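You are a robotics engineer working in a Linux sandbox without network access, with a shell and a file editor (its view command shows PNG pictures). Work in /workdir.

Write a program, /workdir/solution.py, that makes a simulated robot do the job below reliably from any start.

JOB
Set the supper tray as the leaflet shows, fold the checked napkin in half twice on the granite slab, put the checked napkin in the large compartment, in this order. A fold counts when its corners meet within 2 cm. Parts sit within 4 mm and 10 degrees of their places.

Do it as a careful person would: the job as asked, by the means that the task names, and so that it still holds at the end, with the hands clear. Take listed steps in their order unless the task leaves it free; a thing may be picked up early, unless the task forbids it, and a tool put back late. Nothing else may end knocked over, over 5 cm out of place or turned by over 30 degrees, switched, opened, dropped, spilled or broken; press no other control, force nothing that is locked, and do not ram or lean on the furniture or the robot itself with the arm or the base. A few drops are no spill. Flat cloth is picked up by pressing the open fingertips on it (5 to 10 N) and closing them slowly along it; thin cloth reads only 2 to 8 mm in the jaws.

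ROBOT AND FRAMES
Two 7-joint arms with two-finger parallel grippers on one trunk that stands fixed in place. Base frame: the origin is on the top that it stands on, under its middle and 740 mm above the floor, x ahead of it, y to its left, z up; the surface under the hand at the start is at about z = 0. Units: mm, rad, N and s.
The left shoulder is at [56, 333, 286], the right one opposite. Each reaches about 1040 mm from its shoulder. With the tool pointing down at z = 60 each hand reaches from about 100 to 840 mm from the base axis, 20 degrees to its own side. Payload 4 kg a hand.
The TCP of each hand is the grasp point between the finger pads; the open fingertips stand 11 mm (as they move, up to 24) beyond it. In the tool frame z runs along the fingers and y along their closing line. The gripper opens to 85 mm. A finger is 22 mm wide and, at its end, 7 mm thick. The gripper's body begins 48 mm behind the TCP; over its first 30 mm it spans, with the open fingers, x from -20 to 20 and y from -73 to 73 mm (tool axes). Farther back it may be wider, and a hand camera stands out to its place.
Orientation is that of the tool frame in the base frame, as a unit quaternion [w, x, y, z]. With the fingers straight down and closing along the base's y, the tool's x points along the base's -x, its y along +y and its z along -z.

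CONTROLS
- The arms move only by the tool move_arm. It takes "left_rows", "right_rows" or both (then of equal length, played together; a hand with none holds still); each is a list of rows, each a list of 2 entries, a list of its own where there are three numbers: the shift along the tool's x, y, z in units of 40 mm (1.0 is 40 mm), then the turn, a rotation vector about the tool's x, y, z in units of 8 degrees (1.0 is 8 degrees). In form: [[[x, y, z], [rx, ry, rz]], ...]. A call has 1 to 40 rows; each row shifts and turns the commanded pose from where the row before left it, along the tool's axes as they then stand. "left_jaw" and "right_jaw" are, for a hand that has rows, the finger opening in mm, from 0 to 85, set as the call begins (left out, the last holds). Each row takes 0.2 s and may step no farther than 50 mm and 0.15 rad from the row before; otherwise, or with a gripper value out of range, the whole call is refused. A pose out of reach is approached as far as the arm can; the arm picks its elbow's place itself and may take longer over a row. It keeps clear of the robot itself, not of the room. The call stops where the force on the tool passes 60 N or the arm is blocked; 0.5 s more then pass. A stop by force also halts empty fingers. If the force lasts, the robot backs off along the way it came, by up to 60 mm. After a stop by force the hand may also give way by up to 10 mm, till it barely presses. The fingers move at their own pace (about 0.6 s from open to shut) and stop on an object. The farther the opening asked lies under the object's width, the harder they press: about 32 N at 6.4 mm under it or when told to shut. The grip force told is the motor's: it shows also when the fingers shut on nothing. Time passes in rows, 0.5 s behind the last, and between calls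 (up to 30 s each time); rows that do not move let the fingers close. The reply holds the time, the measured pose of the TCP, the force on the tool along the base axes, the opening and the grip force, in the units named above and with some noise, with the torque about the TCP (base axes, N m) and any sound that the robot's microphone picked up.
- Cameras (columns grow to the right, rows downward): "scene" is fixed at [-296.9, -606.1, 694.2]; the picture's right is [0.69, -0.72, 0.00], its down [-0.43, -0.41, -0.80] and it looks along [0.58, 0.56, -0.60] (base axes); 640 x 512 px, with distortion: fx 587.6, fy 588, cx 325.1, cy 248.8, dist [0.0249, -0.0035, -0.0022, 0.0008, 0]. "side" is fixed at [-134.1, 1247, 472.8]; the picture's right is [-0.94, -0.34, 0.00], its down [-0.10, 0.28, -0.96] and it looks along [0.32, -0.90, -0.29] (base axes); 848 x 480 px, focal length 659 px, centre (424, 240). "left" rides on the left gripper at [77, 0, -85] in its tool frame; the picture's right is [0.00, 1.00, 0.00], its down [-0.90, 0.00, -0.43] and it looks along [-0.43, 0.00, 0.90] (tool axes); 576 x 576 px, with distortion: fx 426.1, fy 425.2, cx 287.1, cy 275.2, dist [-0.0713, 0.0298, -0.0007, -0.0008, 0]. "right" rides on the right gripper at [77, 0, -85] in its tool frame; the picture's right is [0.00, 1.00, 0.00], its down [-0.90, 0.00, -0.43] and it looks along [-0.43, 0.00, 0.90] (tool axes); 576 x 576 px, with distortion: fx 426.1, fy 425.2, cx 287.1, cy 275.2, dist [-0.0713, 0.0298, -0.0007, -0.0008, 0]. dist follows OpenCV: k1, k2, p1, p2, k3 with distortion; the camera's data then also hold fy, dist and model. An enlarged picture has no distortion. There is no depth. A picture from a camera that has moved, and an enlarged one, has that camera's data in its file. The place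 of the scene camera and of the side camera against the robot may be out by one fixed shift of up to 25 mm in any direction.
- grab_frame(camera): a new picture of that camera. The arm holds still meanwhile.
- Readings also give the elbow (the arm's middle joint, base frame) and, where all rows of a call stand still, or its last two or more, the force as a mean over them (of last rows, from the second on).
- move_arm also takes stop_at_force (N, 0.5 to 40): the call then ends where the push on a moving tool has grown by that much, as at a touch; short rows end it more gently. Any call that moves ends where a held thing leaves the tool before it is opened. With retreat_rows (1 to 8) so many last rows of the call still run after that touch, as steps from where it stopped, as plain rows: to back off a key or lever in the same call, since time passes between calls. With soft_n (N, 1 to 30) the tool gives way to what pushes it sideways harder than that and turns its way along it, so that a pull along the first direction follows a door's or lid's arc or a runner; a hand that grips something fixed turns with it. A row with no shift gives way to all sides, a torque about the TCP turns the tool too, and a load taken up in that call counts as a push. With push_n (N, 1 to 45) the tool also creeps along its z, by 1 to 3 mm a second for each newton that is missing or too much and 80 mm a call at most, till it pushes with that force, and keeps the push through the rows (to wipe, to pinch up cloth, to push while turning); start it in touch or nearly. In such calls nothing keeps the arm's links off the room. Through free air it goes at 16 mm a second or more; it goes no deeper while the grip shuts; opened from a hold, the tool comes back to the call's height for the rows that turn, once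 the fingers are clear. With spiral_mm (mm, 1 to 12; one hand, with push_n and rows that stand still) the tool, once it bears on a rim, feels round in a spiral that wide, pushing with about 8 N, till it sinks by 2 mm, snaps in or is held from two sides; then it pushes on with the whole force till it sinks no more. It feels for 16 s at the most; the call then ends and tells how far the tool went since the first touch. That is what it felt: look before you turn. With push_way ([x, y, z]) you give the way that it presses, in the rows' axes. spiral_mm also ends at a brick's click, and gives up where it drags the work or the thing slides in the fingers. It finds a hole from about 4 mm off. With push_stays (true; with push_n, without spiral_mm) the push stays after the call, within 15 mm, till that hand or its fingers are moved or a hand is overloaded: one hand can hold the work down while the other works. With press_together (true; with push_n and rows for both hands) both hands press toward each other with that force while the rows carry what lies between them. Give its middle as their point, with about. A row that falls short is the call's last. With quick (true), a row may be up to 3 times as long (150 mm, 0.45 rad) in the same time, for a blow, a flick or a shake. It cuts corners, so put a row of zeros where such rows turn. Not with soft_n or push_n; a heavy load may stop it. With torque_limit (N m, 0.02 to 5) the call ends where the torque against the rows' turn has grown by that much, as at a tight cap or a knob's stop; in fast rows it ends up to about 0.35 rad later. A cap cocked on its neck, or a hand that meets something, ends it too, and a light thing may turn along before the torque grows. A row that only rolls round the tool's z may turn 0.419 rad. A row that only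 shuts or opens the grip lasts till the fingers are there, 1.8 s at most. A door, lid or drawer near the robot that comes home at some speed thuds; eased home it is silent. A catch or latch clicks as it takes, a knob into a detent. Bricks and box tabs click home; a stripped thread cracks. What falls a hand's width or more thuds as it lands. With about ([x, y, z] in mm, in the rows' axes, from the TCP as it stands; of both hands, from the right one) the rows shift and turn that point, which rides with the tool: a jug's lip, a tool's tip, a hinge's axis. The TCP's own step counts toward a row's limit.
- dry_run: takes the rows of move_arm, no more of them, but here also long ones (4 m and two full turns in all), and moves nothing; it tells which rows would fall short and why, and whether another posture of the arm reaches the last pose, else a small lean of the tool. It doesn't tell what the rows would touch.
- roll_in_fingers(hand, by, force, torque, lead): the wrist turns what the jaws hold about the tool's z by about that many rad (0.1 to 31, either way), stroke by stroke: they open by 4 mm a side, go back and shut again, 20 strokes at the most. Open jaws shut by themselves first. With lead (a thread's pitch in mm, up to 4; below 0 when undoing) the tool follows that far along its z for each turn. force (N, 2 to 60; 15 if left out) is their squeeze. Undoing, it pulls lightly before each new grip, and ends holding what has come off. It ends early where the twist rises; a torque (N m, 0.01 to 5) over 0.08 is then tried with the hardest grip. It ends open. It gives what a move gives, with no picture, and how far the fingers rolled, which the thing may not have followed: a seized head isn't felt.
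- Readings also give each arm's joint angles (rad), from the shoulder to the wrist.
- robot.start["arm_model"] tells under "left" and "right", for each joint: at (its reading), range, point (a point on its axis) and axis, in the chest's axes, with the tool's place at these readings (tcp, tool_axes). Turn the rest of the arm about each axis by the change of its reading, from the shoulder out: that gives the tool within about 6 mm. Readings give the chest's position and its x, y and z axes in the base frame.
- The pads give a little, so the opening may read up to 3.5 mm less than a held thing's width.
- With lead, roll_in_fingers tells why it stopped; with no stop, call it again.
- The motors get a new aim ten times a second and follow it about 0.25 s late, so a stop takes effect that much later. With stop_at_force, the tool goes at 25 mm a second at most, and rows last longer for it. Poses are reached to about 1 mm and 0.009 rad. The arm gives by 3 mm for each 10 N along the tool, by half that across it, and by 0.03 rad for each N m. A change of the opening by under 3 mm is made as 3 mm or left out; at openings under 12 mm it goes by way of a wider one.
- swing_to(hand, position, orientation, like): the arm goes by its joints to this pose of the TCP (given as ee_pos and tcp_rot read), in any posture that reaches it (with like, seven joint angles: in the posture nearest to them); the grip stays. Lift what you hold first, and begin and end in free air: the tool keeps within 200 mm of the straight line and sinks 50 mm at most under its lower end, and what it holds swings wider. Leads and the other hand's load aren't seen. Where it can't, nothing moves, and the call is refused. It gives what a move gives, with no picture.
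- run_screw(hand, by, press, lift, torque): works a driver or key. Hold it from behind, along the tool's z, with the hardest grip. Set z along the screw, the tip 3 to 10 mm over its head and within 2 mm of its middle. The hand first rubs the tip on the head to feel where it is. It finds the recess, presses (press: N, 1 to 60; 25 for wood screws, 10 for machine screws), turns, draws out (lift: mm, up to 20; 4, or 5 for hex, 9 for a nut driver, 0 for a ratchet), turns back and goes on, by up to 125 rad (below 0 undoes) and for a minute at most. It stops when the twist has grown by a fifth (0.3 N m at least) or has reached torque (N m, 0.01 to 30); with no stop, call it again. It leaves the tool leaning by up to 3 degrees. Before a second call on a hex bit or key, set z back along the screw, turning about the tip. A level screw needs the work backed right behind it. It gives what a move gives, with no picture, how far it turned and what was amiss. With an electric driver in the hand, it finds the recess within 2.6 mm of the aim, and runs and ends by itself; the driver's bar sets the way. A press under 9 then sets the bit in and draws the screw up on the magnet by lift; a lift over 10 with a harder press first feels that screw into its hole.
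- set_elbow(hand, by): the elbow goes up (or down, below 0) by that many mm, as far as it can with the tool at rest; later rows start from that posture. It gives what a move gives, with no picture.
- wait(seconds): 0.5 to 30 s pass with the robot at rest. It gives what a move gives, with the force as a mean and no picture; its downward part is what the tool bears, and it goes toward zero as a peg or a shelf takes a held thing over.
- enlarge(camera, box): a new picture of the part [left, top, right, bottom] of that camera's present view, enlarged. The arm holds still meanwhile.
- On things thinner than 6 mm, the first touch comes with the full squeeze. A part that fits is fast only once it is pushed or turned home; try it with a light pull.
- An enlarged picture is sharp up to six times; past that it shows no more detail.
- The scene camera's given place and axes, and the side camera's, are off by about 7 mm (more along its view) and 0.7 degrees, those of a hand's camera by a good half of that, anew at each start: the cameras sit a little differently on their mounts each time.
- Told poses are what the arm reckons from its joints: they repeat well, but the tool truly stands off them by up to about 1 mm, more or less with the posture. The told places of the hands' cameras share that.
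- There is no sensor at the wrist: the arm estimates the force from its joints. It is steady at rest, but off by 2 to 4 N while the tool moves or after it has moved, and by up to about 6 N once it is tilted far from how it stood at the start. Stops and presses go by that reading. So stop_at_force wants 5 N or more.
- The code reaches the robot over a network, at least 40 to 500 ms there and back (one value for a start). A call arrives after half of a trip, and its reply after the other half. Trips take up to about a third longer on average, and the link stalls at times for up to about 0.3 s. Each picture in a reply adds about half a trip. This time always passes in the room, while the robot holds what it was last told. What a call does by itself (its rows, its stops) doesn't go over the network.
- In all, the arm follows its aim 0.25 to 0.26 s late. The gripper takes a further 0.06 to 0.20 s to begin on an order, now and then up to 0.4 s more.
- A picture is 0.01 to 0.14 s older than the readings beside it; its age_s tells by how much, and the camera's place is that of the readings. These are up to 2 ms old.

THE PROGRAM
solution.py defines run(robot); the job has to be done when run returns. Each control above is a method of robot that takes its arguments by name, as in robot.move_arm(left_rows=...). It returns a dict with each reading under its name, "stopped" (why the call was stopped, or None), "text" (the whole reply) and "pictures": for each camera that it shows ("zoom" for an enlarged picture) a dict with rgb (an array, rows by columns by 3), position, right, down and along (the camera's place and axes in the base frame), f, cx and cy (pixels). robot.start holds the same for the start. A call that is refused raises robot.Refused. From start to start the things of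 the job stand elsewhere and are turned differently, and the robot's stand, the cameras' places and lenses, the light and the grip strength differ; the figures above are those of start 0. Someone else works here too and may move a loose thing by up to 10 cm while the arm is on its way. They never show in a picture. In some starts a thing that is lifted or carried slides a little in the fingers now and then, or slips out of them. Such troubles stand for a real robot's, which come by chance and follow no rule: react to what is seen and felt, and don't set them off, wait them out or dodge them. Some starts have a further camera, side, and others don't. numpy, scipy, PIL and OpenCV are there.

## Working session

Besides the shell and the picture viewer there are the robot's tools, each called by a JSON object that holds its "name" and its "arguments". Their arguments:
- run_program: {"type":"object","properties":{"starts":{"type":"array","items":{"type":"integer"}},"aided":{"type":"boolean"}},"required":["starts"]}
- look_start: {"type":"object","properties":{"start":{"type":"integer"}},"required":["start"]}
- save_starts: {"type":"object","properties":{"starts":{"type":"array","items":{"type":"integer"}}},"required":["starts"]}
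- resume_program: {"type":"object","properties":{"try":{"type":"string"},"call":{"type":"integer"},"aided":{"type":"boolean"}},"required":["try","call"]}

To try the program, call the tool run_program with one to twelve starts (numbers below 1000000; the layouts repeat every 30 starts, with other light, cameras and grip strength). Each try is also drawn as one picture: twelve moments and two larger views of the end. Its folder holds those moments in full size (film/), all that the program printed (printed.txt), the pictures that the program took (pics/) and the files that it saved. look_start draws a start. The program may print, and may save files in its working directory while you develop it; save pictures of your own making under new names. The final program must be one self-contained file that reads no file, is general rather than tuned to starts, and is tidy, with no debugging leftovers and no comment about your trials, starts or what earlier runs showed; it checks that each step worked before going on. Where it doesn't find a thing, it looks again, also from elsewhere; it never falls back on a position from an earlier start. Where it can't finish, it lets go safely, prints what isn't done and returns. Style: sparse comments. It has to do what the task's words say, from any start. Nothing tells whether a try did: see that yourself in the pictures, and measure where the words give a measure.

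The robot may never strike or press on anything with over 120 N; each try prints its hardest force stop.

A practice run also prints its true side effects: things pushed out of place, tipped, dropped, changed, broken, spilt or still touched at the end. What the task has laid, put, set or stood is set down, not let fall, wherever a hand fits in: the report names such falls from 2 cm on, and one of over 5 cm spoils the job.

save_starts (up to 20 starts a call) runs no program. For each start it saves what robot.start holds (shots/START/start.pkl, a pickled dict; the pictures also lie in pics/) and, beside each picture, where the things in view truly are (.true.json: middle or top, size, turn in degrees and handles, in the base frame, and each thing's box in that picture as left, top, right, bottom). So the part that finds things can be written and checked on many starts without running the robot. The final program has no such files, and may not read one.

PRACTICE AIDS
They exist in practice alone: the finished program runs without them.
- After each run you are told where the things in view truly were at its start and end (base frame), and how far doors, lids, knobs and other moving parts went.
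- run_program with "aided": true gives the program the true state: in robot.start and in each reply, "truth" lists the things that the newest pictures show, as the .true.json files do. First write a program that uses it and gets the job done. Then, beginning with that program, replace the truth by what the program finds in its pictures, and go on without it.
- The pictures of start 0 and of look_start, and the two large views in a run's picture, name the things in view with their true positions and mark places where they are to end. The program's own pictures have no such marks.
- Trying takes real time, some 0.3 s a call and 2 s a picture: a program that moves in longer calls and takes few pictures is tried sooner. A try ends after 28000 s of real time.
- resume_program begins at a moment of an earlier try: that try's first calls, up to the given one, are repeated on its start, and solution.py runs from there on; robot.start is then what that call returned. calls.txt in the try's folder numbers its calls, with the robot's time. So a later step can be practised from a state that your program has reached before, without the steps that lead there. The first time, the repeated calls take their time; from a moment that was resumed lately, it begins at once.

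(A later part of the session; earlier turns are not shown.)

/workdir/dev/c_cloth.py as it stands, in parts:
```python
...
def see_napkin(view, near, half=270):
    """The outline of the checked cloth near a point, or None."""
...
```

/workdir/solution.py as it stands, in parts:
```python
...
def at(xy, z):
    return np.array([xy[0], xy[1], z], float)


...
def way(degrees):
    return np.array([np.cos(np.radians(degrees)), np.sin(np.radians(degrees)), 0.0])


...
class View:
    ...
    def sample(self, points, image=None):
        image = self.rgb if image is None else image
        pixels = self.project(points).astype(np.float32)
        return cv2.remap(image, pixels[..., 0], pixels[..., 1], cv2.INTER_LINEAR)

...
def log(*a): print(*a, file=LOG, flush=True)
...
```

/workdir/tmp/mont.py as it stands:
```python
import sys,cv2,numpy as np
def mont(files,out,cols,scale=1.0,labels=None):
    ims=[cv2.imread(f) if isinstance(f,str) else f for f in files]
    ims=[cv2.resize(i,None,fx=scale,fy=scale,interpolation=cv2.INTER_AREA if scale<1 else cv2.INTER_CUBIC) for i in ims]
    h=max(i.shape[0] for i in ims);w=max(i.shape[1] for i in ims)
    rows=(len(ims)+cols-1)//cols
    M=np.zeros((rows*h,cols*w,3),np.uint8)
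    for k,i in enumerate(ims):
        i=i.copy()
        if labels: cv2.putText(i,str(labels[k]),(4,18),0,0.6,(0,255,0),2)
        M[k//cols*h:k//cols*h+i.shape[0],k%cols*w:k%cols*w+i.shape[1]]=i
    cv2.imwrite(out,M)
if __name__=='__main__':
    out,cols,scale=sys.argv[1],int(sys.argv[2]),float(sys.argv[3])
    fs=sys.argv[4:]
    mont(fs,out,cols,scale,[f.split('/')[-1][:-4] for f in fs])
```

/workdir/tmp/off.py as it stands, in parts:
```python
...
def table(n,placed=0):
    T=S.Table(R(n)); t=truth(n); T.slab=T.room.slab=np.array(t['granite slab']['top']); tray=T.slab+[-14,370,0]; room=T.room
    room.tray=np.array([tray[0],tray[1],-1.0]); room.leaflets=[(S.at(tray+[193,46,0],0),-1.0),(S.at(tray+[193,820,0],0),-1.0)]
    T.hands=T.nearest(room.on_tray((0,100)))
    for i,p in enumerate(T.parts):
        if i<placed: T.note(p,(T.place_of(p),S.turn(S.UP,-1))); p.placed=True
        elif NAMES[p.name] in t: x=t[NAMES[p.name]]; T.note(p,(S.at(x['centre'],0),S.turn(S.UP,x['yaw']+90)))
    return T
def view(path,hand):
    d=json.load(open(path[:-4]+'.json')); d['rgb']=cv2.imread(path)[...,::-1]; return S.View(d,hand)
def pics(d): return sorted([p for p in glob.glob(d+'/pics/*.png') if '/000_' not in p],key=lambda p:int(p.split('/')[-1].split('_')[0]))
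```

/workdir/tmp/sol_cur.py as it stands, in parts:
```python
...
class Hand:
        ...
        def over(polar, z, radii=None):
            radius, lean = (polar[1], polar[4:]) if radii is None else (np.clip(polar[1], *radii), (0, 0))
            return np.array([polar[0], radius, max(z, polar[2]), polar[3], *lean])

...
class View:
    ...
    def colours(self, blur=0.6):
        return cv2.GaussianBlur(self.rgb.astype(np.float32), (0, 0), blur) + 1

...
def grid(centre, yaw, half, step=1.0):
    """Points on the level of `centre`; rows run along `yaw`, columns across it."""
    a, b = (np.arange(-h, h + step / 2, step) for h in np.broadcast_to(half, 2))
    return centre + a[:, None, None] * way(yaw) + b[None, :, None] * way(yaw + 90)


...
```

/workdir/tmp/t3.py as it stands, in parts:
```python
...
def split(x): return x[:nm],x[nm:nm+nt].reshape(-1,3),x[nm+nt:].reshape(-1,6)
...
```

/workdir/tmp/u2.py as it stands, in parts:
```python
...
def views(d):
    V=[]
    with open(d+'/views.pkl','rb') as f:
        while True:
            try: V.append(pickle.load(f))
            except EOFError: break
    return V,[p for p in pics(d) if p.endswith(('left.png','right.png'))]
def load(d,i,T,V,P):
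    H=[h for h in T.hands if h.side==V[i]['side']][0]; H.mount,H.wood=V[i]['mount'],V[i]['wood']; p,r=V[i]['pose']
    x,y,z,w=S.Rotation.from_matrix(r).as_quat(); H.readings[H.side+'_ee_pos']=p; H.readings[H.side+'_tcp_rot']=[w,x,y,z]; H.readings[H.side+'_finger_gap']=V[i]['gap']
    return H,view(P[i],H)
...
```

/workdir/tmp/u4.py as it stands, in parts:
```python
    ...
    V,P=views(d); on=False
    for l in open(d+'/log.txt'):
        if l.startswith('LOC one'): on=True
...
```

View /workdir/tmp/m1.png

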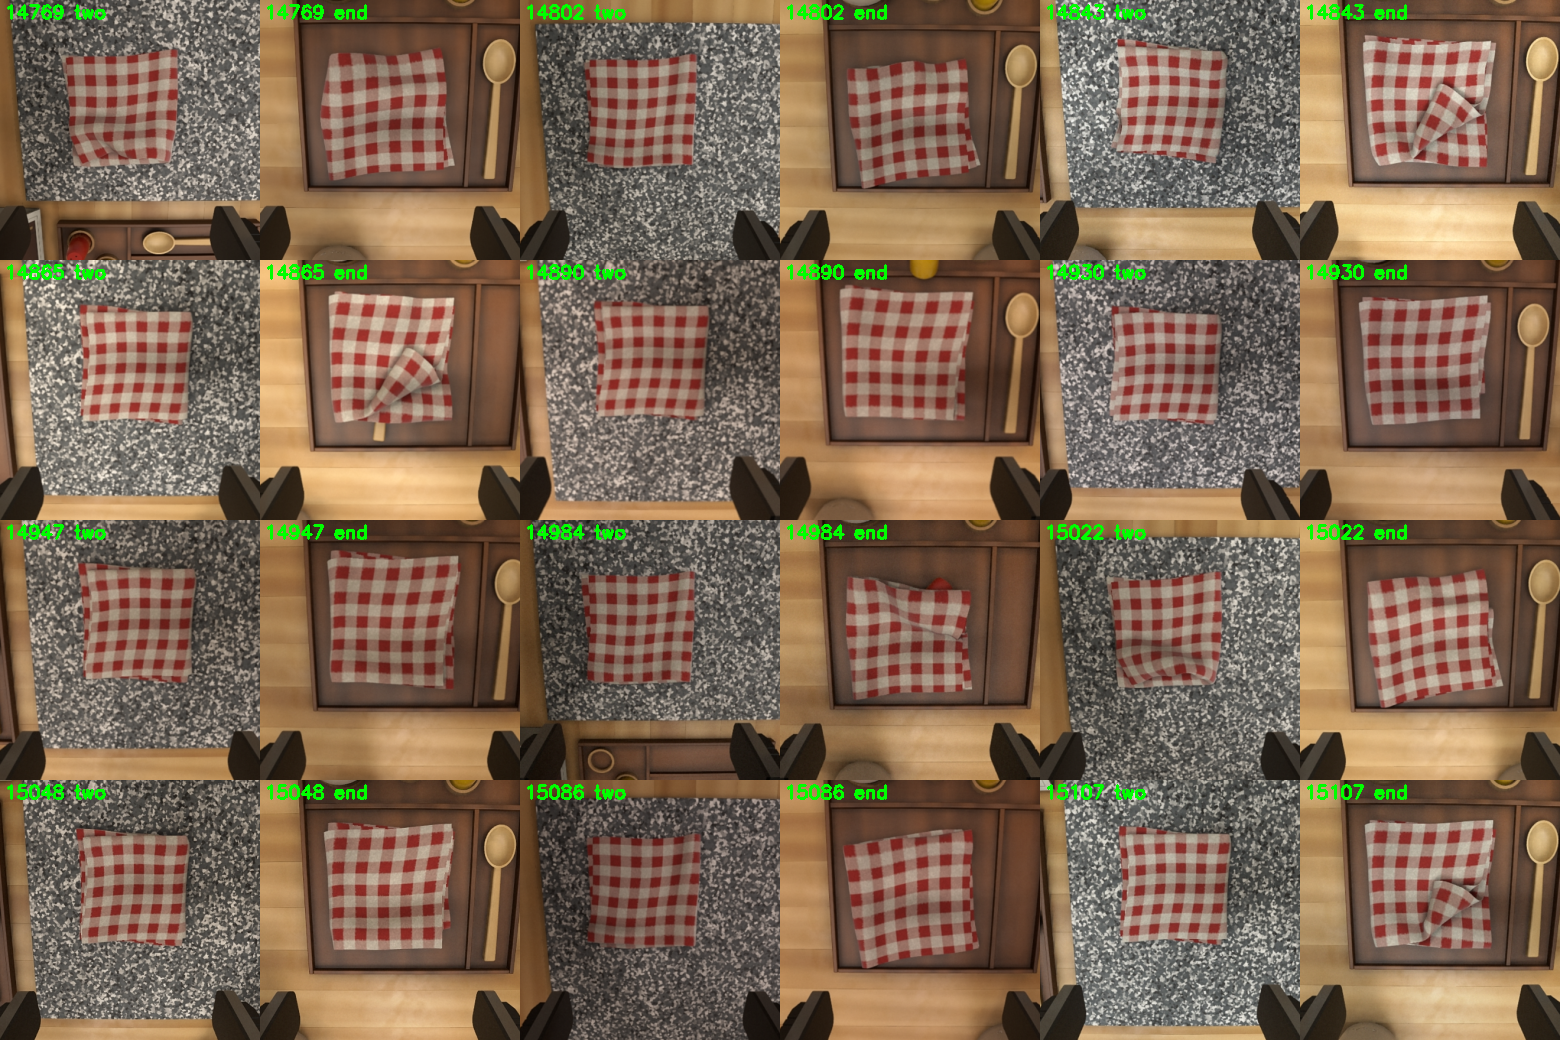

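```bash
cd /workdir; cat tmp/tagm.py; ls -d runs/05[0-9]_* runs/060_* | cut -c6-8 | uniq -c | tr '\n' ' '; grep -n "def lay_paths" -A22 runs/051_start*1/solution.py | head -60 | cut -d- -f3- | cut -c1-170; tail -45 $(ls -d runs/051_* | head -1)/solution.py | cut -c1-200
```

```text
import sys,glob,pickle,cv2,numpy as np; sys.path.insert(0,'/workdir/tmp'); from mont import mont
run,cols,size=sys.argv[1],int(sys.argv[2]),int(sys.argv[3]); tags=sys.argv[4].split(','); only=sys.argv[5:]; ims=[];lb=[]
for d in sorted(glob.glob('/workdir/runs/%s_*'%run),key=lambda d:int(d.split('start')[1])):
    if only and not any(d.endswith(o) for o in only): continue
    V=[]
    with open(d+'/views.pkl','rb') as f:
        while True:
            try: V.append(pickle.load(f))
            except EOFError: break
    P=[p for p in sorted(glob.glob(d+'/pics/*.png'),key=lambda p:int(p.split('/')[-1].split('_')[0])) if '/000_' not in p]; Hd=[p for p in P if p.endswith(('left.png','right.png'))]; Z=[p for p in P if p.endswith('zoom.png')]
    for t in tags:
        fs=[Z[int(t[1:])]] if t[0]=='#' and int(t[1:])<len(Z) else Z if t=='zoom' else [p for p,v in zip(Hd,V) if v['tag']==t]
        for p in fs:
            im=cv2.imread(p); h,w=im.shape[:2]; im=im[:,(w-h)//2:(w+h)//2] if w>h else im[:440,68:508] if t not in('shut','held','lift','c-shut') else im
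            ims.append(cv2.resize(im,(size,size),interpolation=cv2.INTER_AREA)); lb.append(d.split('start')[1]+' '+t)
mont(ims,'/workdir/tmp/m1.png',cols,1,lb)
     12 050      12 051      12 052       8 053       1 054       1 055       1 056       1 057      12 058      12 059      12 060 Napkin.note = _note
_look = Napkin.look
def _look2(N, near, dist, z):
    N.table.use(N.hand); TAG[0] = 'flat' if z == CLOTH else {380: 'two', 330: 'end'}.get(dist, 'one' if z > 11.9 else 'dragged'); r = _look(N, near, dist, z); TAG[0] = ''; return r
Napkin.look = _look2
def whole(robot, steps=3):
    T = setup2(robot); N = Napkin(T)
    try:
        N.first_fold(); N.note('one')
        if not N.good and not os.environ.get('MOCK') or steps < 2: return
        N.second_fold(); N.note('two')
        if spread() > 35 and not os.environ.get('MOCK') or steps < 3: return
        N.put_away(); N.note('end')
    except Trouble as e: log('LOC trouble', e)
if 1:
    _easiest = Hand.easiest
    def _e(H, options, gap, spare=(), margin=4.0):
        r = _easiest(H, options, gap, spare, margin)
        if r is None and len(options) < 9:
            for o in options[:1] + options[-1:]: log('LOC dbg', H.side, 'clear', [round(H.room.clearance([p], gap, spare)) for p in o[1]], 'strain', [round(H.chain.plan(o[1][:i + 1], H.joints)[1], 2) 
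        return r
    Hand.easiest = _e
_use0 = Table.use
def _use1(T, hand):
    v = _use0(T, hand)
    if v and hand.wood is None: hand.wood = wood_colour(v)
    return v
Table.use = _use1
SHOTS = ()
def run(robot):
    T = setup2(robot); N = Napkin(T); n = start_no()//30; log('LOC variant', start_no() % 30)
    try:
        N.first_fold(); N.note('one')
        N.second_fold(); N.note('two')
        if spread() > 35 and not os.environ.get('MOCK'): return
        N.swivel(N.inward, 160, 80)
        for i in range(4):
            TUNE.update(V[(n + i) % len(V)]); log('LOC variant', V[(n + i) % len(V)])
            box = at(N.outline.centre, 2); box += (125 - (box - N.rim) @ N.inward)*N.inward
            try: N.lay(box, [heading(-N.inward)])
            except Trouble as e: log('LOC trouble', e)
            N.look(box, 330, CLOTH + 4); N.note('end')
            if spread() > 35 and not os.environ.get('MOCK'): return
    except Trouble as e: log('LOC trouble', e)
V = [dict(L=0, g3=70), dict(L=1, g3=70), dict(L=1, g3=55), dict(L=2, g3=62)]
```

```bash
cd /workdir; f=$(ls -d runs/051_* | head -1)/solution.py; grep -n "def lay(" -A36 $f | cut -d- -f2- | cut -c1-190; cat > tmp/v7.py <<'E'
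from u2 import *
from mont import mont
import re
ims=[];lb=[]
for d in sorted(glob.glob('/workdir/runs/051_*')):
    n=int(d.split('start')[1]); V,P=views(d); front=table(n).slab[1]<-550
    var=[re.sub('[{}\' :]','',l.split('variant')[1].strip()) for l in open(d+'/log.txt') if l.startswith('LOC variant {')]
    E=[p for v,p in zip(V,P) if v['tag']=='end']
    for p,x in zip(E,var): ims.append(cv2.resize(cv2.imread(p)[40:380,118:458],(190,190),interpolation=cv2.INTER_AREA)); lb.append('%d%s %s'%(n%1000,'FO'[not front],x))
for d in sorted(glob.glob('/workdir/runs/052_*')):
    p=pics(d)[-1]; ims.append(cv2.resize(cv2.imread(p)[40:380,118:458],(190,190),interpolation=cv2.INTER_AREA)); lb.append(d[-6:])
mont(ims,'/workdir/tmp/m1.png',8,1,lb)
E
cd tmp; python v7.py
```

```text
1551:    def lay(self, box, facings):
        hand = self.hand
        grip, jut = self.draw_over(-self.loose, TUNE['g3'], TUNE['jut'], CLOTH + 2, TUNE['press'])
        inward, options = self.inward, []
        offset = (grip - at(self.outline.centre, 0)) @ np.cross(UP, -inward)
        for facing, flip in product(facings, (90, -90)):
            end, back = box + TUNE['land'] * way(facing) + offset * way(facing + 90), -way(facing)
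            path = scoop(grip, inward, jut, -flip, TUNE['jaw3'], TUNE['deep'])
            path += [hand.chain.eased(tips_at(at(grip + far * inward, z), heading(-inward), flip, tilt))
                     for far, z, tilt in ((15, 60, 35), (45, 120, 20), (90, 195, 0))]
            path += [hand.chain.eased(tips_at(at(end + far * back, z + box[2]), facing, flip, tilt)) for far, z, tilt in LANDINGS[TUNE['L']]]
            if min(norm((p - hand.chain.base)[:2]) for p, _ in subdivide(path[7], path[8:], 40)) > 190:
                options.append((abs(wrap(facing - heading(-inward))) / 400, path, round(facing)))
        self.carry(options, TUNE['jaw3'], '3', LOW + ("tray",))

import os, time, pickle
from itertools import combinations
np.set_printoptions(precision=1, suppress=True, linewidth=200)
LOG = open('log.txt', 'a')
def log(*a): print(*a, file=LOG, flush=True)
def start_no(): return int(os.getcwd().split('start')[-1].split('_')[0])
_call = Hand.call
TRUTH = {}
def _logged(self, control, **k):
    t = time.time()
    r = _call(self, control, **k); h = self.side
    for x in r.get('truth', []): TRUTH[x['name']] = x
    if h+'_ee_pos' in r:
        known = ('_ee_pos','_tcp_rot','_ft_force','_torque','_finger_gap','_grasp_force','_joint angles','_elbow','chest','time','joints allow','mean force','stops so far')
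        extra = [l[:200] for l in r['text'].split('\n') if not any(x in l.split(':')[0] for x in known)]
        log('%.1f' % r['time'], control, h, {a: (len(v) if 'rows' in a and not isinstance(v, int) else v) for a, v in k.items() if a not in ('hand','position','orientation','like')}, '->', r
    return r
Hand.call = _logged
def zoom_at(H, cam, P, size):
    c = H.robot.start['pictures'][cam]
    d = np.array(P, float) - c['position']; z = d @ c['along']
    u, v = c['cx'] + c['f']*(d @ c['right'])/z, c['cy'] + c['f']*(d @ c['down'])/z
```

View /workdir/tmp/m1.png

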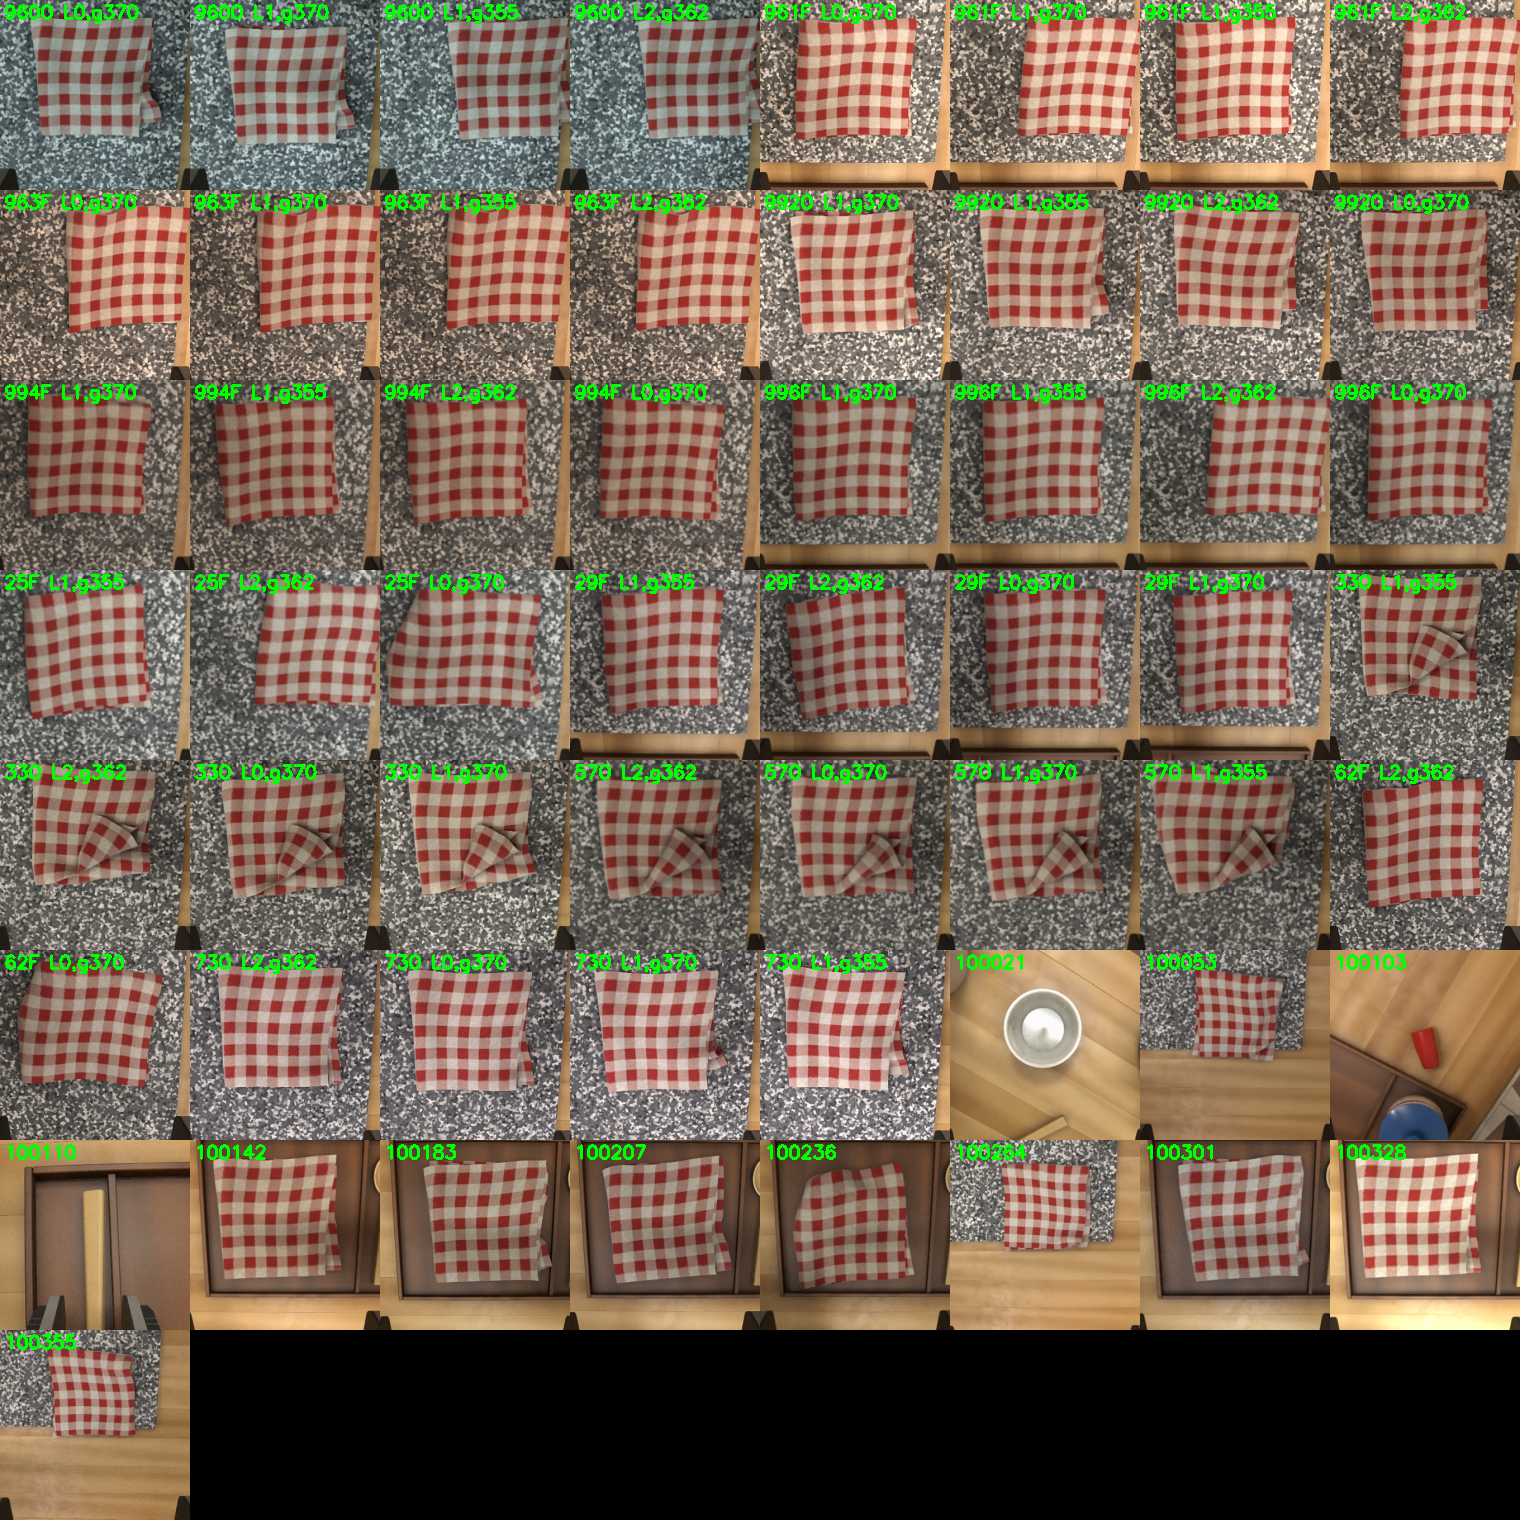

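```bash
cd /workdir/tmp; grep -n "^LANDINGS" -A4 $(ls -d ../runs/051_* | head -1)/solution.py | cut -c1-260;  grep -n "^TUNE" $(ls -d ../runs/051_* | head -1)/solution.py | cut -c1-400; cat > v8.py <<'E'
from u2 import *
from mont import mont
ims=[];lb=[]
for d in sorted(glob.glob('/workdir/runs/061_*'))+sorted(glob.glob('/workdir/runs/051_*')):
    n=int(d.split('start')[1]); T=table(n); V,P=views(d); front=T.slab[1]<-550
    if front and n not in (14802,15086): continue
    I=[i for i,v in enumerate(V) if v['tag']=='end']
    if not I: continue
    i=I[0]-1; H,v=load(d,i,T,V,P); t=V[i]['truth']['checked napkin']; inw=S.way(-1 if front else 89); asd=S.way(89 if front else -1)
    c=S.at(t['centre'],12)
    a,b=np.meshgrid(np.arange(110,-110,-.7),np.arange(105,-105,-.7)); G=c+a[...,None]*asd+b[...,None]*inw
    im=v.sample(G)[...,::-1]; ims.append(cv2.convertScaleAbs(im,alpha=230/np.percentile(im,97))); lb.append('%d %s t%d %s'%(n,'FO'[not front],t['top_z'],'FLIP'*(n in(14843,14865,15107) or n%1000 in(33,57))))
mont(ims,'/workdir/tmp/m1.png',5,1,lb)
E
python v8.py
```

```text
1351:LANDINGS = [((190, 190, 9), (150, 148, 15), (70, 62, 30), (25, 32, 25), (0, 14, 25)),
1352-            ((190, 190, 0), (150, 148, 0), (80, 72, 5), (40, 40, 12), (12, 22, 22), (0, 14, 28)),
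1353-            ((190, 190, 9), (150, 150, 15), (70, 105, 25), (25, 62, 35), (5, 32, 35), (0, 14, 30))]
1354-
1355-
1349:TUNE = dict(a=45, phi=32, p=122, eu=0, ev=15, h=15, last=0, k=2, tilt=38, tend=30, rise=48, press1=35, a2=68, phi2=0, p2=80, ev2=21, eu2=3, h2=15, rise2=52,
```

View /workdir/tmp/m1.png

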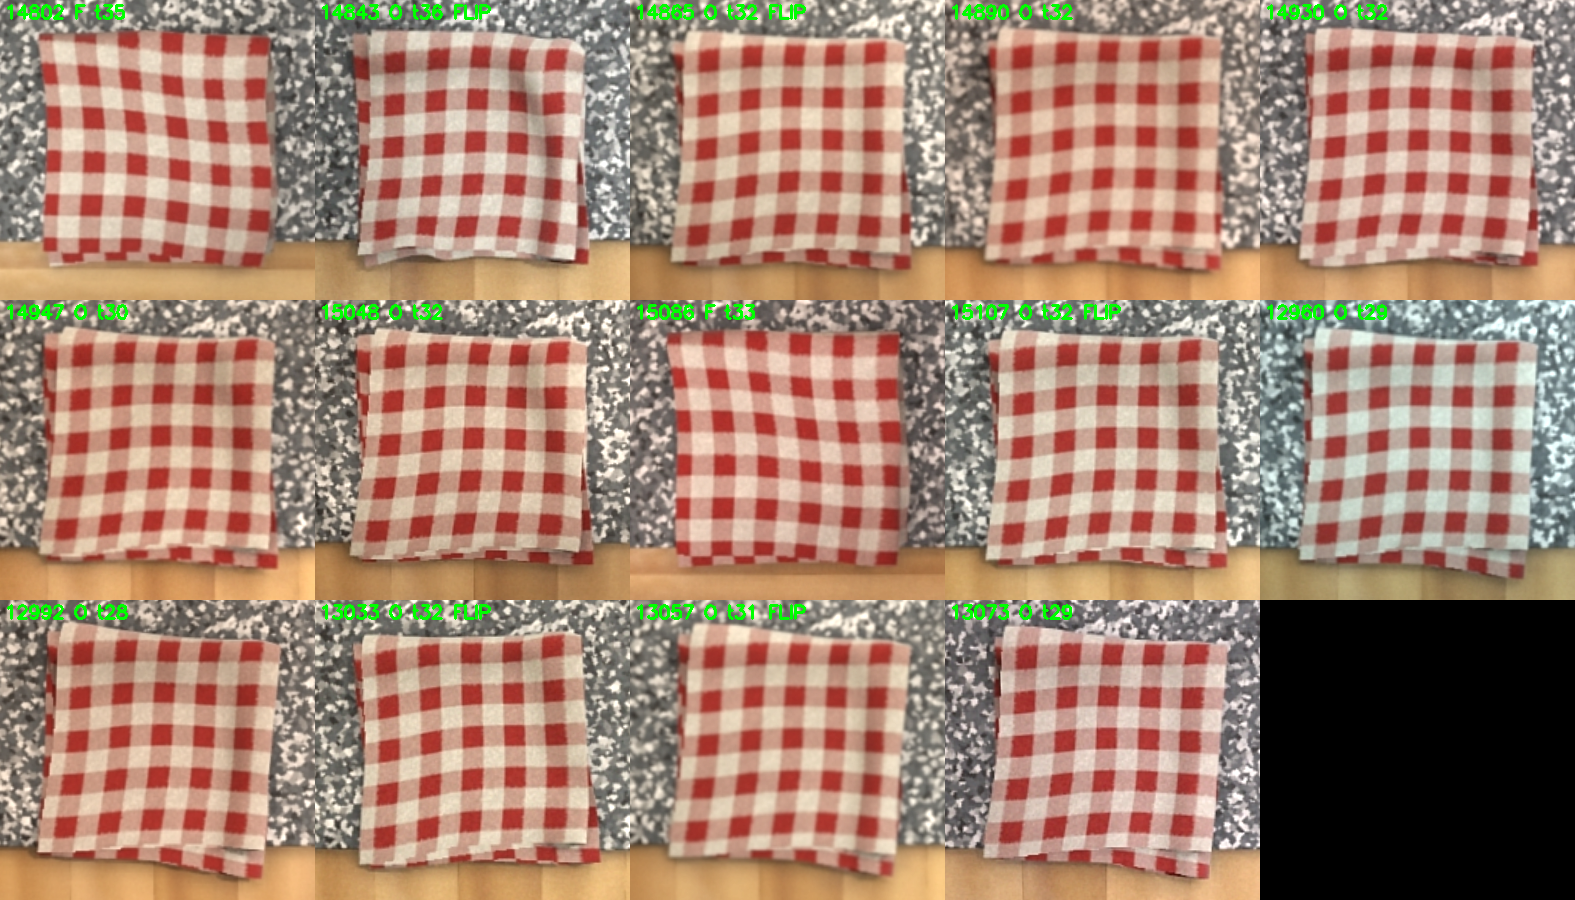

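```bash
cd /workdir; cat >> dev/c_cloth.py <<'E'


def see_flap(view, outline):
    """Where the checks run slantwise, as on a corner that has flipped back; None if they run square all over."""
    points = grid(outline.centre, outline.yaw, 64)
    along, across = np.gradient(ndimage.gaussian_filter(np.log(view.sample(points, view.colours())[..., 1]), 1.5))
    slope = along + 1j * across
    square, whole = (ndimage.gaussian_filter(np.abs(slope) * share, 11) for share in (np.cos(4 * np.angle(slope)), 1))
    slant = square < -0.05 * whole
    if __name__ == "sol": print('%.2f %d' % ((square / whole).min(), slant.sum()), end=' ')
    return points[slant].mean(axis=0) if slant.sum() > 300 else None
E
cd tmp; cat > v9.py <<'E'
from u2 import *
for d in sorted(glob.glob('/workdir/runs/061_*'))+sorted(glob.glob('/workdir/runs/051_*')):
    n=int(d.split('start')[1]); T=table(n); V,P=views(d); print(n,'FLIP'*(n in(14843,14865,15107) or n%1000 in(33,57)),end=': ')
    for i,x in enumerate(V):
        if x['tag']!='end': continue
        H,v=load(d,i,T,V,P); O=S.see_napkin(v,S.at(x['truth']['checked napkin']['centre'],11.5)); f=S.see_flap(v,O); print('' if f is None else (f-O.centre)[:2].round(),end=' | ')
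    print()
E
python v9.py
```

```text
14769 : 0.18 0  | 
14802 : 0.18 0  | 
14843 FLIP: -0.17 2644 [-16. -22.] | 
14865 FLIP: -0.30 2991 [-16. -14.] | 
14890 : 0.25 0  | 
14930 : 0.30 0  | 
14947 : 0.16 0  | 
14984 : 0.00 0  | 
15022 : 0.25 0  | 
15048 : 0.29 0  | 
15086 : 0.24 0  | 
15107 FLIP: -0.12 451 [-11. -50.] | 
12960 : 0.15 0  | 0.19 0  | 0.06 0  | 0.04 0  | 
12961 : 0.12 0  | 0.16 0  | 0.21 0  | 0.24 0  | 
12963 : 0.12 0  | 0.13 0  | 0.14 0  | 0.14 0  | 
12992 : 0.23 0  | 0.18 0  | 0.23 0  | 0.28 0  | 
12994 : 0.24 0  | 0.22 0  | 0.23 0  | 0.21 0  | 
12996 : 0.23 0  | 0.24 0  | 0.24 0  | 0.21 0  | 
13025 : 0.26 0  | 0.23 0  | 0.18 0  | 
13029 : 0.16 0  | 0.20 0  | 0.18 0  | 0.27 0  | 
13033 FLIP: -0.18 1155 [ -8. -41.] | -0.22 3147 [-15. -18.] | -0.26 3164 [-17. -20.] | -0.25 2845 [-18. -21.] | 
13057 FLIP: -0.37 3546 [-23. -19.] | -0.22 2565 [-35. -16.] | -0.35 3578 [-30. -22.] | -0.36 2950 [-38. -37.] | 
13062 : 0.14 0  | 0.26 0  | 
13073 : 0.31 0  | 0.19 0  | 0.15 0  | 0.14 0  | 
```

```bash
cd /workdir; wc -l dev/*.py; cat dev/g_napkin.py
```

```text
   483 dev/a_motion.py
   233 dev/b_view.py
    96 dev/c_cloth.py
   236 dev/d_parts.py
   110 dev/e_setting.py
   277 dev/f_table.py
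   203 dev/g_napkin.py
    21 dev/h_run.py
    39 dev/kin_test.py
     1 dev/v1.py
    62 dev/w0.py
     5 dev/w1.py
    30 dev/w2.py
    63 dev/w3.py
    68 dev/w4.py
    49 dev/w5.py
    32 dev/w6.py
    38 dev/x1.py
    69 dev/x10.py
    54 dev/x11.py
    57 dev/x12.py
    54 dev/x13.py
    44 dev/x14.py
    60 dev/x15.py
    66 dev/x16.py
    70 dev/x17.py
    66 dev/x18.py
    64 dev/x19.py
    23 dev/x2.py
     5 dev/x20.py
    51 dev/x21.py
     5 dev/x22.py
    15 dev/x3.py
    15 dev/x4.py
    20 dev/x5.py
    26 dev/x6.py
    31 dev/x7.py
    37 dev/x8.py
    30 dev/x9.py
   192 dev/xl.py
    91 dev/xlib.py
    49 dev/xm.py
   132 dev/xn.py
    49 dev/xp.py
    82 dev/y0.py
    15 dev/y1.py
    21 dev/y2.py
     7 dev/y3.py
     4 dev/y4.py
     6 dev/y5.py
    18 dev/y6.py
   104 dev/yq.py
    54 dev/z0.py
     4 dev/z1.py
     4 dev/z2.py
    24 dev/z3.py
    45 dev/z4.py
     2 dev/z5.py
    16 dev/z6.py
  3827 total


def tips_at(point, facing, flip, tilt=0.0):
    """Shut fingertips at a point, closing along `facing`; with a tilt the wrist goes ahead that way."""
    r = turn(way(facing + 90), tilt) @ tool(facing + flip)
    return point - TIP * r[:, 2], r


def scoop(foot, inward, jut=10, flip=90, jaw=24, deep=4):
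    """The way of a finger that slips under the jutting cloth and lifts it off the slab."""
    r = tips_at(foot, heading(inward), flip, -42)[1]
    cos, sin, _ = way(42)
    low, to_tcp = 7 * sin + 0.5, jaw / 2 * (cos * inward + sin * UP) - reach_of_tips(jaw) * r[:, 2]
    marks = (-jut - 9, 60), (-jut - 9, low), (-1, low), (0, low + 9.5), (deep, low + 9.5)
    return [(at(foot + far * inward, z) + to_tcp, r) for far, z in marks]


class Napkin:
    """Folds the napkin and lays it in the tray. Each time an edge is drawn over the same rim of the slab,
    so that a finger gets under all of its layers."""

    def __init__(self, table):
        self.table, self.room = table, table.room
        self.hand = self.view = self.outline = None
        self.rim = self.inward = self.aside = self.in_front = None
        self.level = CLOTH

    @property
    def centre(self):
        return at(self.outline.centre, 0)

    def look(self, near, distance=470):
        self.table.use(self.hand)
        for turned, farther in ((0, 0), (45, 70), (0, 140)):
            with suppress(Trouble):
                yaws = self.room.tray[2] + turned + np.arange(0, 360, 90)
                self.view = self.hand.look_at(at(near, self.level), distance + farther, yaws)
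                self.outline = see_napkin(self.view, at(near, self.level))
                if self.outline and self.outline.whole:
                    return
                near = self.outline.centre if self.outline else near
        raise Trouble("the napkin wasn't seen whole")

    def expect(self, *sides):
        """Checks the outline's size against these shares of the napkin's side."""
        size = np.sort(self.outline.size)
        if np.abs(size - NAPKIN * np.array(sides)).max() > 18:
            raise Trouble(f"the napkin doesn't lie as it should, it measures {size[0]:.0f} by {size[1]:.0f} mm")

    def corner(self, *ways):
        return at(max(self.outline.corners, key=lambda corner: corner @ sum(ways)), 0)

    def edge(self, near):
        return at(self.outline.edge(near, self.inward), 0)

    def squared(self, direction):
        """The direction of the outline's sides that is nearest to this one."""
        return way(self.outline.yaw + 90 * np.round(wrap(heading(direction) - self.outline.yaw) / 90))

    def see_rim(self, reach):
        view = copy(self.view)
        view.free = view.free.copy()
        view.hide(self.outline.points)
        self.rim, self.inward = see_rim(view, self.rim, self.inward, reach) or (self.rim, self.inward)

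    def survey(self):
        """Looks at the flat napkin and picks the rim: the outer one if the arm reaches it, else the front one."""
        self.hand = self.table.nearest(self.room.slab)[0]
        self.look(self.room.slab, 520)
        self.expect(1, 1)
        far, middle = (way(self.room.tray[2] + a) for a in (0, -90 if self.hand.side == "left" else 90))
        self.in_front = self.hand.chain.stretch(scoop(self.centre - SLAB * middle - 100 * far, middle)[1]) >= 0.6
        self.inward, self.aside = (far, middle) if self.in_front else (middle, far)
        self.rim = self.centre - SLAB * self.inward
        self.see_rim(32)

    def swivel(self, side, leeway):
        """Turns the cloth till that side of it faces the rim, and takes it to where the rim is reached best."""
        inward, yaw, length = self.inward, self.outline.yaw, self.outline.size.max()

        def strain(spot):
            poses = (scoop(spot, inward)[1], tips_at(spot + 30 * inward, 0, 0),
                     tips_at(spot + 300 * inward, heading(inward), 0, 20))
            return max(map(self.hand.chain.stretch, poses)) + norm(spot - self.rim) / 1000

        goal = min((self.rim + by * self.aside for by in np.linspace(-leeway, leeway, 9)), key=strain)
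        goal, spin = goal + (length / 2 + 15) * inward, wrap(heading(-inward) - heading(self.squared(side)))
        spins = [spin, spin - 360 * np.sign(spin)] if abs(spin) > 135 else [spin]
        self.hand.drag(at(self.centre, CLOTH), goal - self.centre, [way(yaw), way(yaw + 90)], spins)
        self.look(goal, 330 + length / 2.3)

    def draw_over(self, side, inset, want, press):
        """Draws the cloth till it juts over the rim `inset` from a corner; gives that spot of the rim and the jut."""
        for left in range(4, -1, -1):
            self.see_rim(6)
            inward = self.inward
            corner, other = self.corner(-inward, side), self.corner(-inward, -side)
            grip = self.edge(corner + inset * unit(other - corner))
            jut, spin = (self.rim - grip) @ inward, wrap(heading(inward) - heading(self.squared(inward)))
            if abs(jut - want) < 2.2 and abs(spin) < 3.2 or not left:
                return grip + jut * inward, jut
            point = self.edge((corner + other) / 2) + press * inward
            shift = (self.rim - point - turn(UP, spin) @ (grip - point)) @ inward - want
            shift = (shift + np.sign(shift)) * inward
            self.hand.drag(at(point, CLOTH), shift, [np.cross(UP, inward)], [spin])
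            self.look(self.centre + shift - 30 * inward, 520 if self.outline.size.min() > 0.7 * NAPKIN else 470)

    def carry(self, paths, side, inset, jut, press, jaw, gaps, spare=()):
        """Scoops up the edge and takes it along one of `paths`; the fingers' gap tells if all layers are in them."""
        hand = self.hand
        for tries, more in enumerate((0, 2, -2, 5, 0)):
            path = hand.reach(paths(*self.draw_over(side, inset, jut + more, press)), jaw, spare)
            hand.move(path[1:2], step=15, settle=1)
            hand.move(path[2:5], step=3)
            hand.stay(jaw=0)
            if gaps[0] < hand.gap < gaps[1] + (tries > 1):
                break
            hand.stay(jaw=jaw)
            hand.move(path[3::-1], step=6)
            hand.drag(at(self.centre, CLOTH), 25 * self.inward, [np.cross(UP, self.inward)])
            self.look(self.centre, 520)
        else:
            raise Trouble("the napkin's edge couldn't be taken")
        stop = hand.move(path[5:], step=25)
        if stop and norm(hand.pose[0] - path[-1][0]) > 20:
            raise Trouble(f"the arm was stopped with the napkin: {stop}")
        hand.stay(jaw=22)
        p, r = hand.pose
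        hand.move([(p + 8 * UP - 12 * r[:, 2], r), (p + 70 * UP - 25 * r[:, 2], r)], step=25)

    def fold_paths(self, side, foot, jut, slant, pivot, rise, short, drift):
        """Ways to turn the edge over. With a slant it is peeled off slantwise, so that its other corner comes along,
        and then swung square about a pivot on the crease. short and drift allow for the bend and for creep."""
        inward = self.inward
        start, target = self.corner(side, -inward), self.corner(side, inward)
        aside = unit(self.corner(-side, -inward) - start + self.corner(-side, inward) - target)
        sign = np.sign(np.cross(inward, aside)[2])
        ahead, slant = sign * np.cross(aside, UP), sign * slant
        pivot = ((target + start - 2 * foot) @ ahead - short) / 2 * ahead + pivot * aside
        drift = ((target - start) @ aside + drift) * aside
        facing, skew = heading(ahead), wrap(heading(ahead) - heading(inward))
        normal = way(facing + slant)
        marks = [(28 * ahead, 0.6 * rise, 0.4 * slant, -22), (60 * way(facing + slant / 2), rise, 1.1 * slant, 5),
                 (pivot @ normal * normal, rise, 1.8 * slant, 30)]
        for done in np.linspace(0, 1, 7):
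            normal = way(facing + slant * (1 - done))
            marks.append(((1.92 + 0.08 * done) * (pivot @ normal) * normal + done * drift, 15 if done else 25,
                          2 * (slant * (1 - done) + skew), min(38, 75 - 45 * done)))
        options = []
        for flip, lean in product((90, -90), (40, 34, 28, 22)):
            path, wanted = scoop(foot, inward, jut, flip), []
            for shift, height, yaw, tilt in marks:
                yaw += heading(inward)
                toward_leaflet = max(way(yaw - self.room.tray[2])[0], 0.1)
                wanted.append(tips_at(at(foot + shift, self.level + height), yaw, flip, min(tilt, lean / toward_leaflet)))
            wanted = subdivide(path[-1], wanted, 50, 0.25)
            eased = [self.hand.chain.eased(pose) for pose in wanted]
            cost = (40 - lean) / 30 + max(norm((a[1] - b[1])[:, 2]) for a, b in zip(wanted, eased))
            options.append((cost, path + eased))
        return options

    def lay_paths(self, foot, jut):
        """Ways to let the folded napkin hang from its loose edges and trail it into the compartment."""
        chain, inward, box, options = self.hand.chain, self.inward, self.room.on_tray(COMPARTMENT), []
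        offset = 0.45 * (foot - self.centre) @ np.cross(UP, -inward)
        for facing, flip, lean in product(self.room.tray[2] + np.array([90, 0, -90]), (90, -90), (28, 18, 8)):
            end = box + (71 - jut) * way(facing) + offset * way(facing + 90)
            lift = [chain.eased(tips_at(at(foot + far * inward, z), heading(-inward), flip, tilt))
                    for far, z, tilt in ((15, 60, 35), (45, 120, 20), (90, 195, 0), (110, 255, 0))]
            land = [chain.eased(tips_at(at(end - far * way(facing), z), facing, flip, min(tilt, lean)))
                    for far, z, tilt in ((190, 255, 0), (190, 190, 0), (150, 148, 0), (80, 72, 5), (40, 40, 12),
                                         (12, 22, 22), (0, 14, 28))]
            if min(norm((p - chain.base)[:2]) for p, _ in subdivide(lift[-1], land, 40)) > 190:
                path = scoop(foot, inward, jut, -flip, 40, 12) + lift + land
                options.append((abs(wrap(facing - heading(-inward))) / 400 + (28 - lean) / 60, path))
        return options

    def first_fold(self):
        self.survey()
        side, (short, drift) = -self.aside, (9, -1) if self.in_front else (3, -7)
        paths = partial(self.fold_paths, side, slant=32, pivot=77, rise=48, short=short, drift=drift)
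        self.carry(paths, side, inset=45, jut=10.5, press=35, jaw=24, gaps=(1.1, 1.95))
        self.level = CLOTH + 2
        self.look(self.centre + 80 * self.inward)
        self.expect(0.5, 1)

    def second_fold(self):
        side, short = -self.aside, 4 if self.in_front else 13
        self.swivel(side, 60)
        paths = partial(self.fold_paths, side, slant=0, pivot=0, rise=52, short=short, drift=1.5)
        self.carry(paths, side, inset=68, jut=10.5, press=48, jaw=24, gaps=(1.75, 2.38))
        self.look(self.centre + 80 * self.inward, 380)
        self.expect(0.5, 0.5)

    def put_away(self):
        self.table.find_tray(self.hand)
        self.swivel(self.inward, 80)
        self.carry(self.lay_paths, self.aside, inset=60, jut=12.5, press=48, jaw=40, gaps=(2.45, 3.5), spare=("tray",))
        box = self.room.on_tray(COMPARTMENT)
        self.look(box, 330)
        self.expect(0.5, 0.5)
        if np.abs((self.outline.corners - box) @ turn(UP, self.room.tray[2]))[:, :2].max() > 108:
            raise Trouble("the napkin doesn't lie wholly in the compartment")
```

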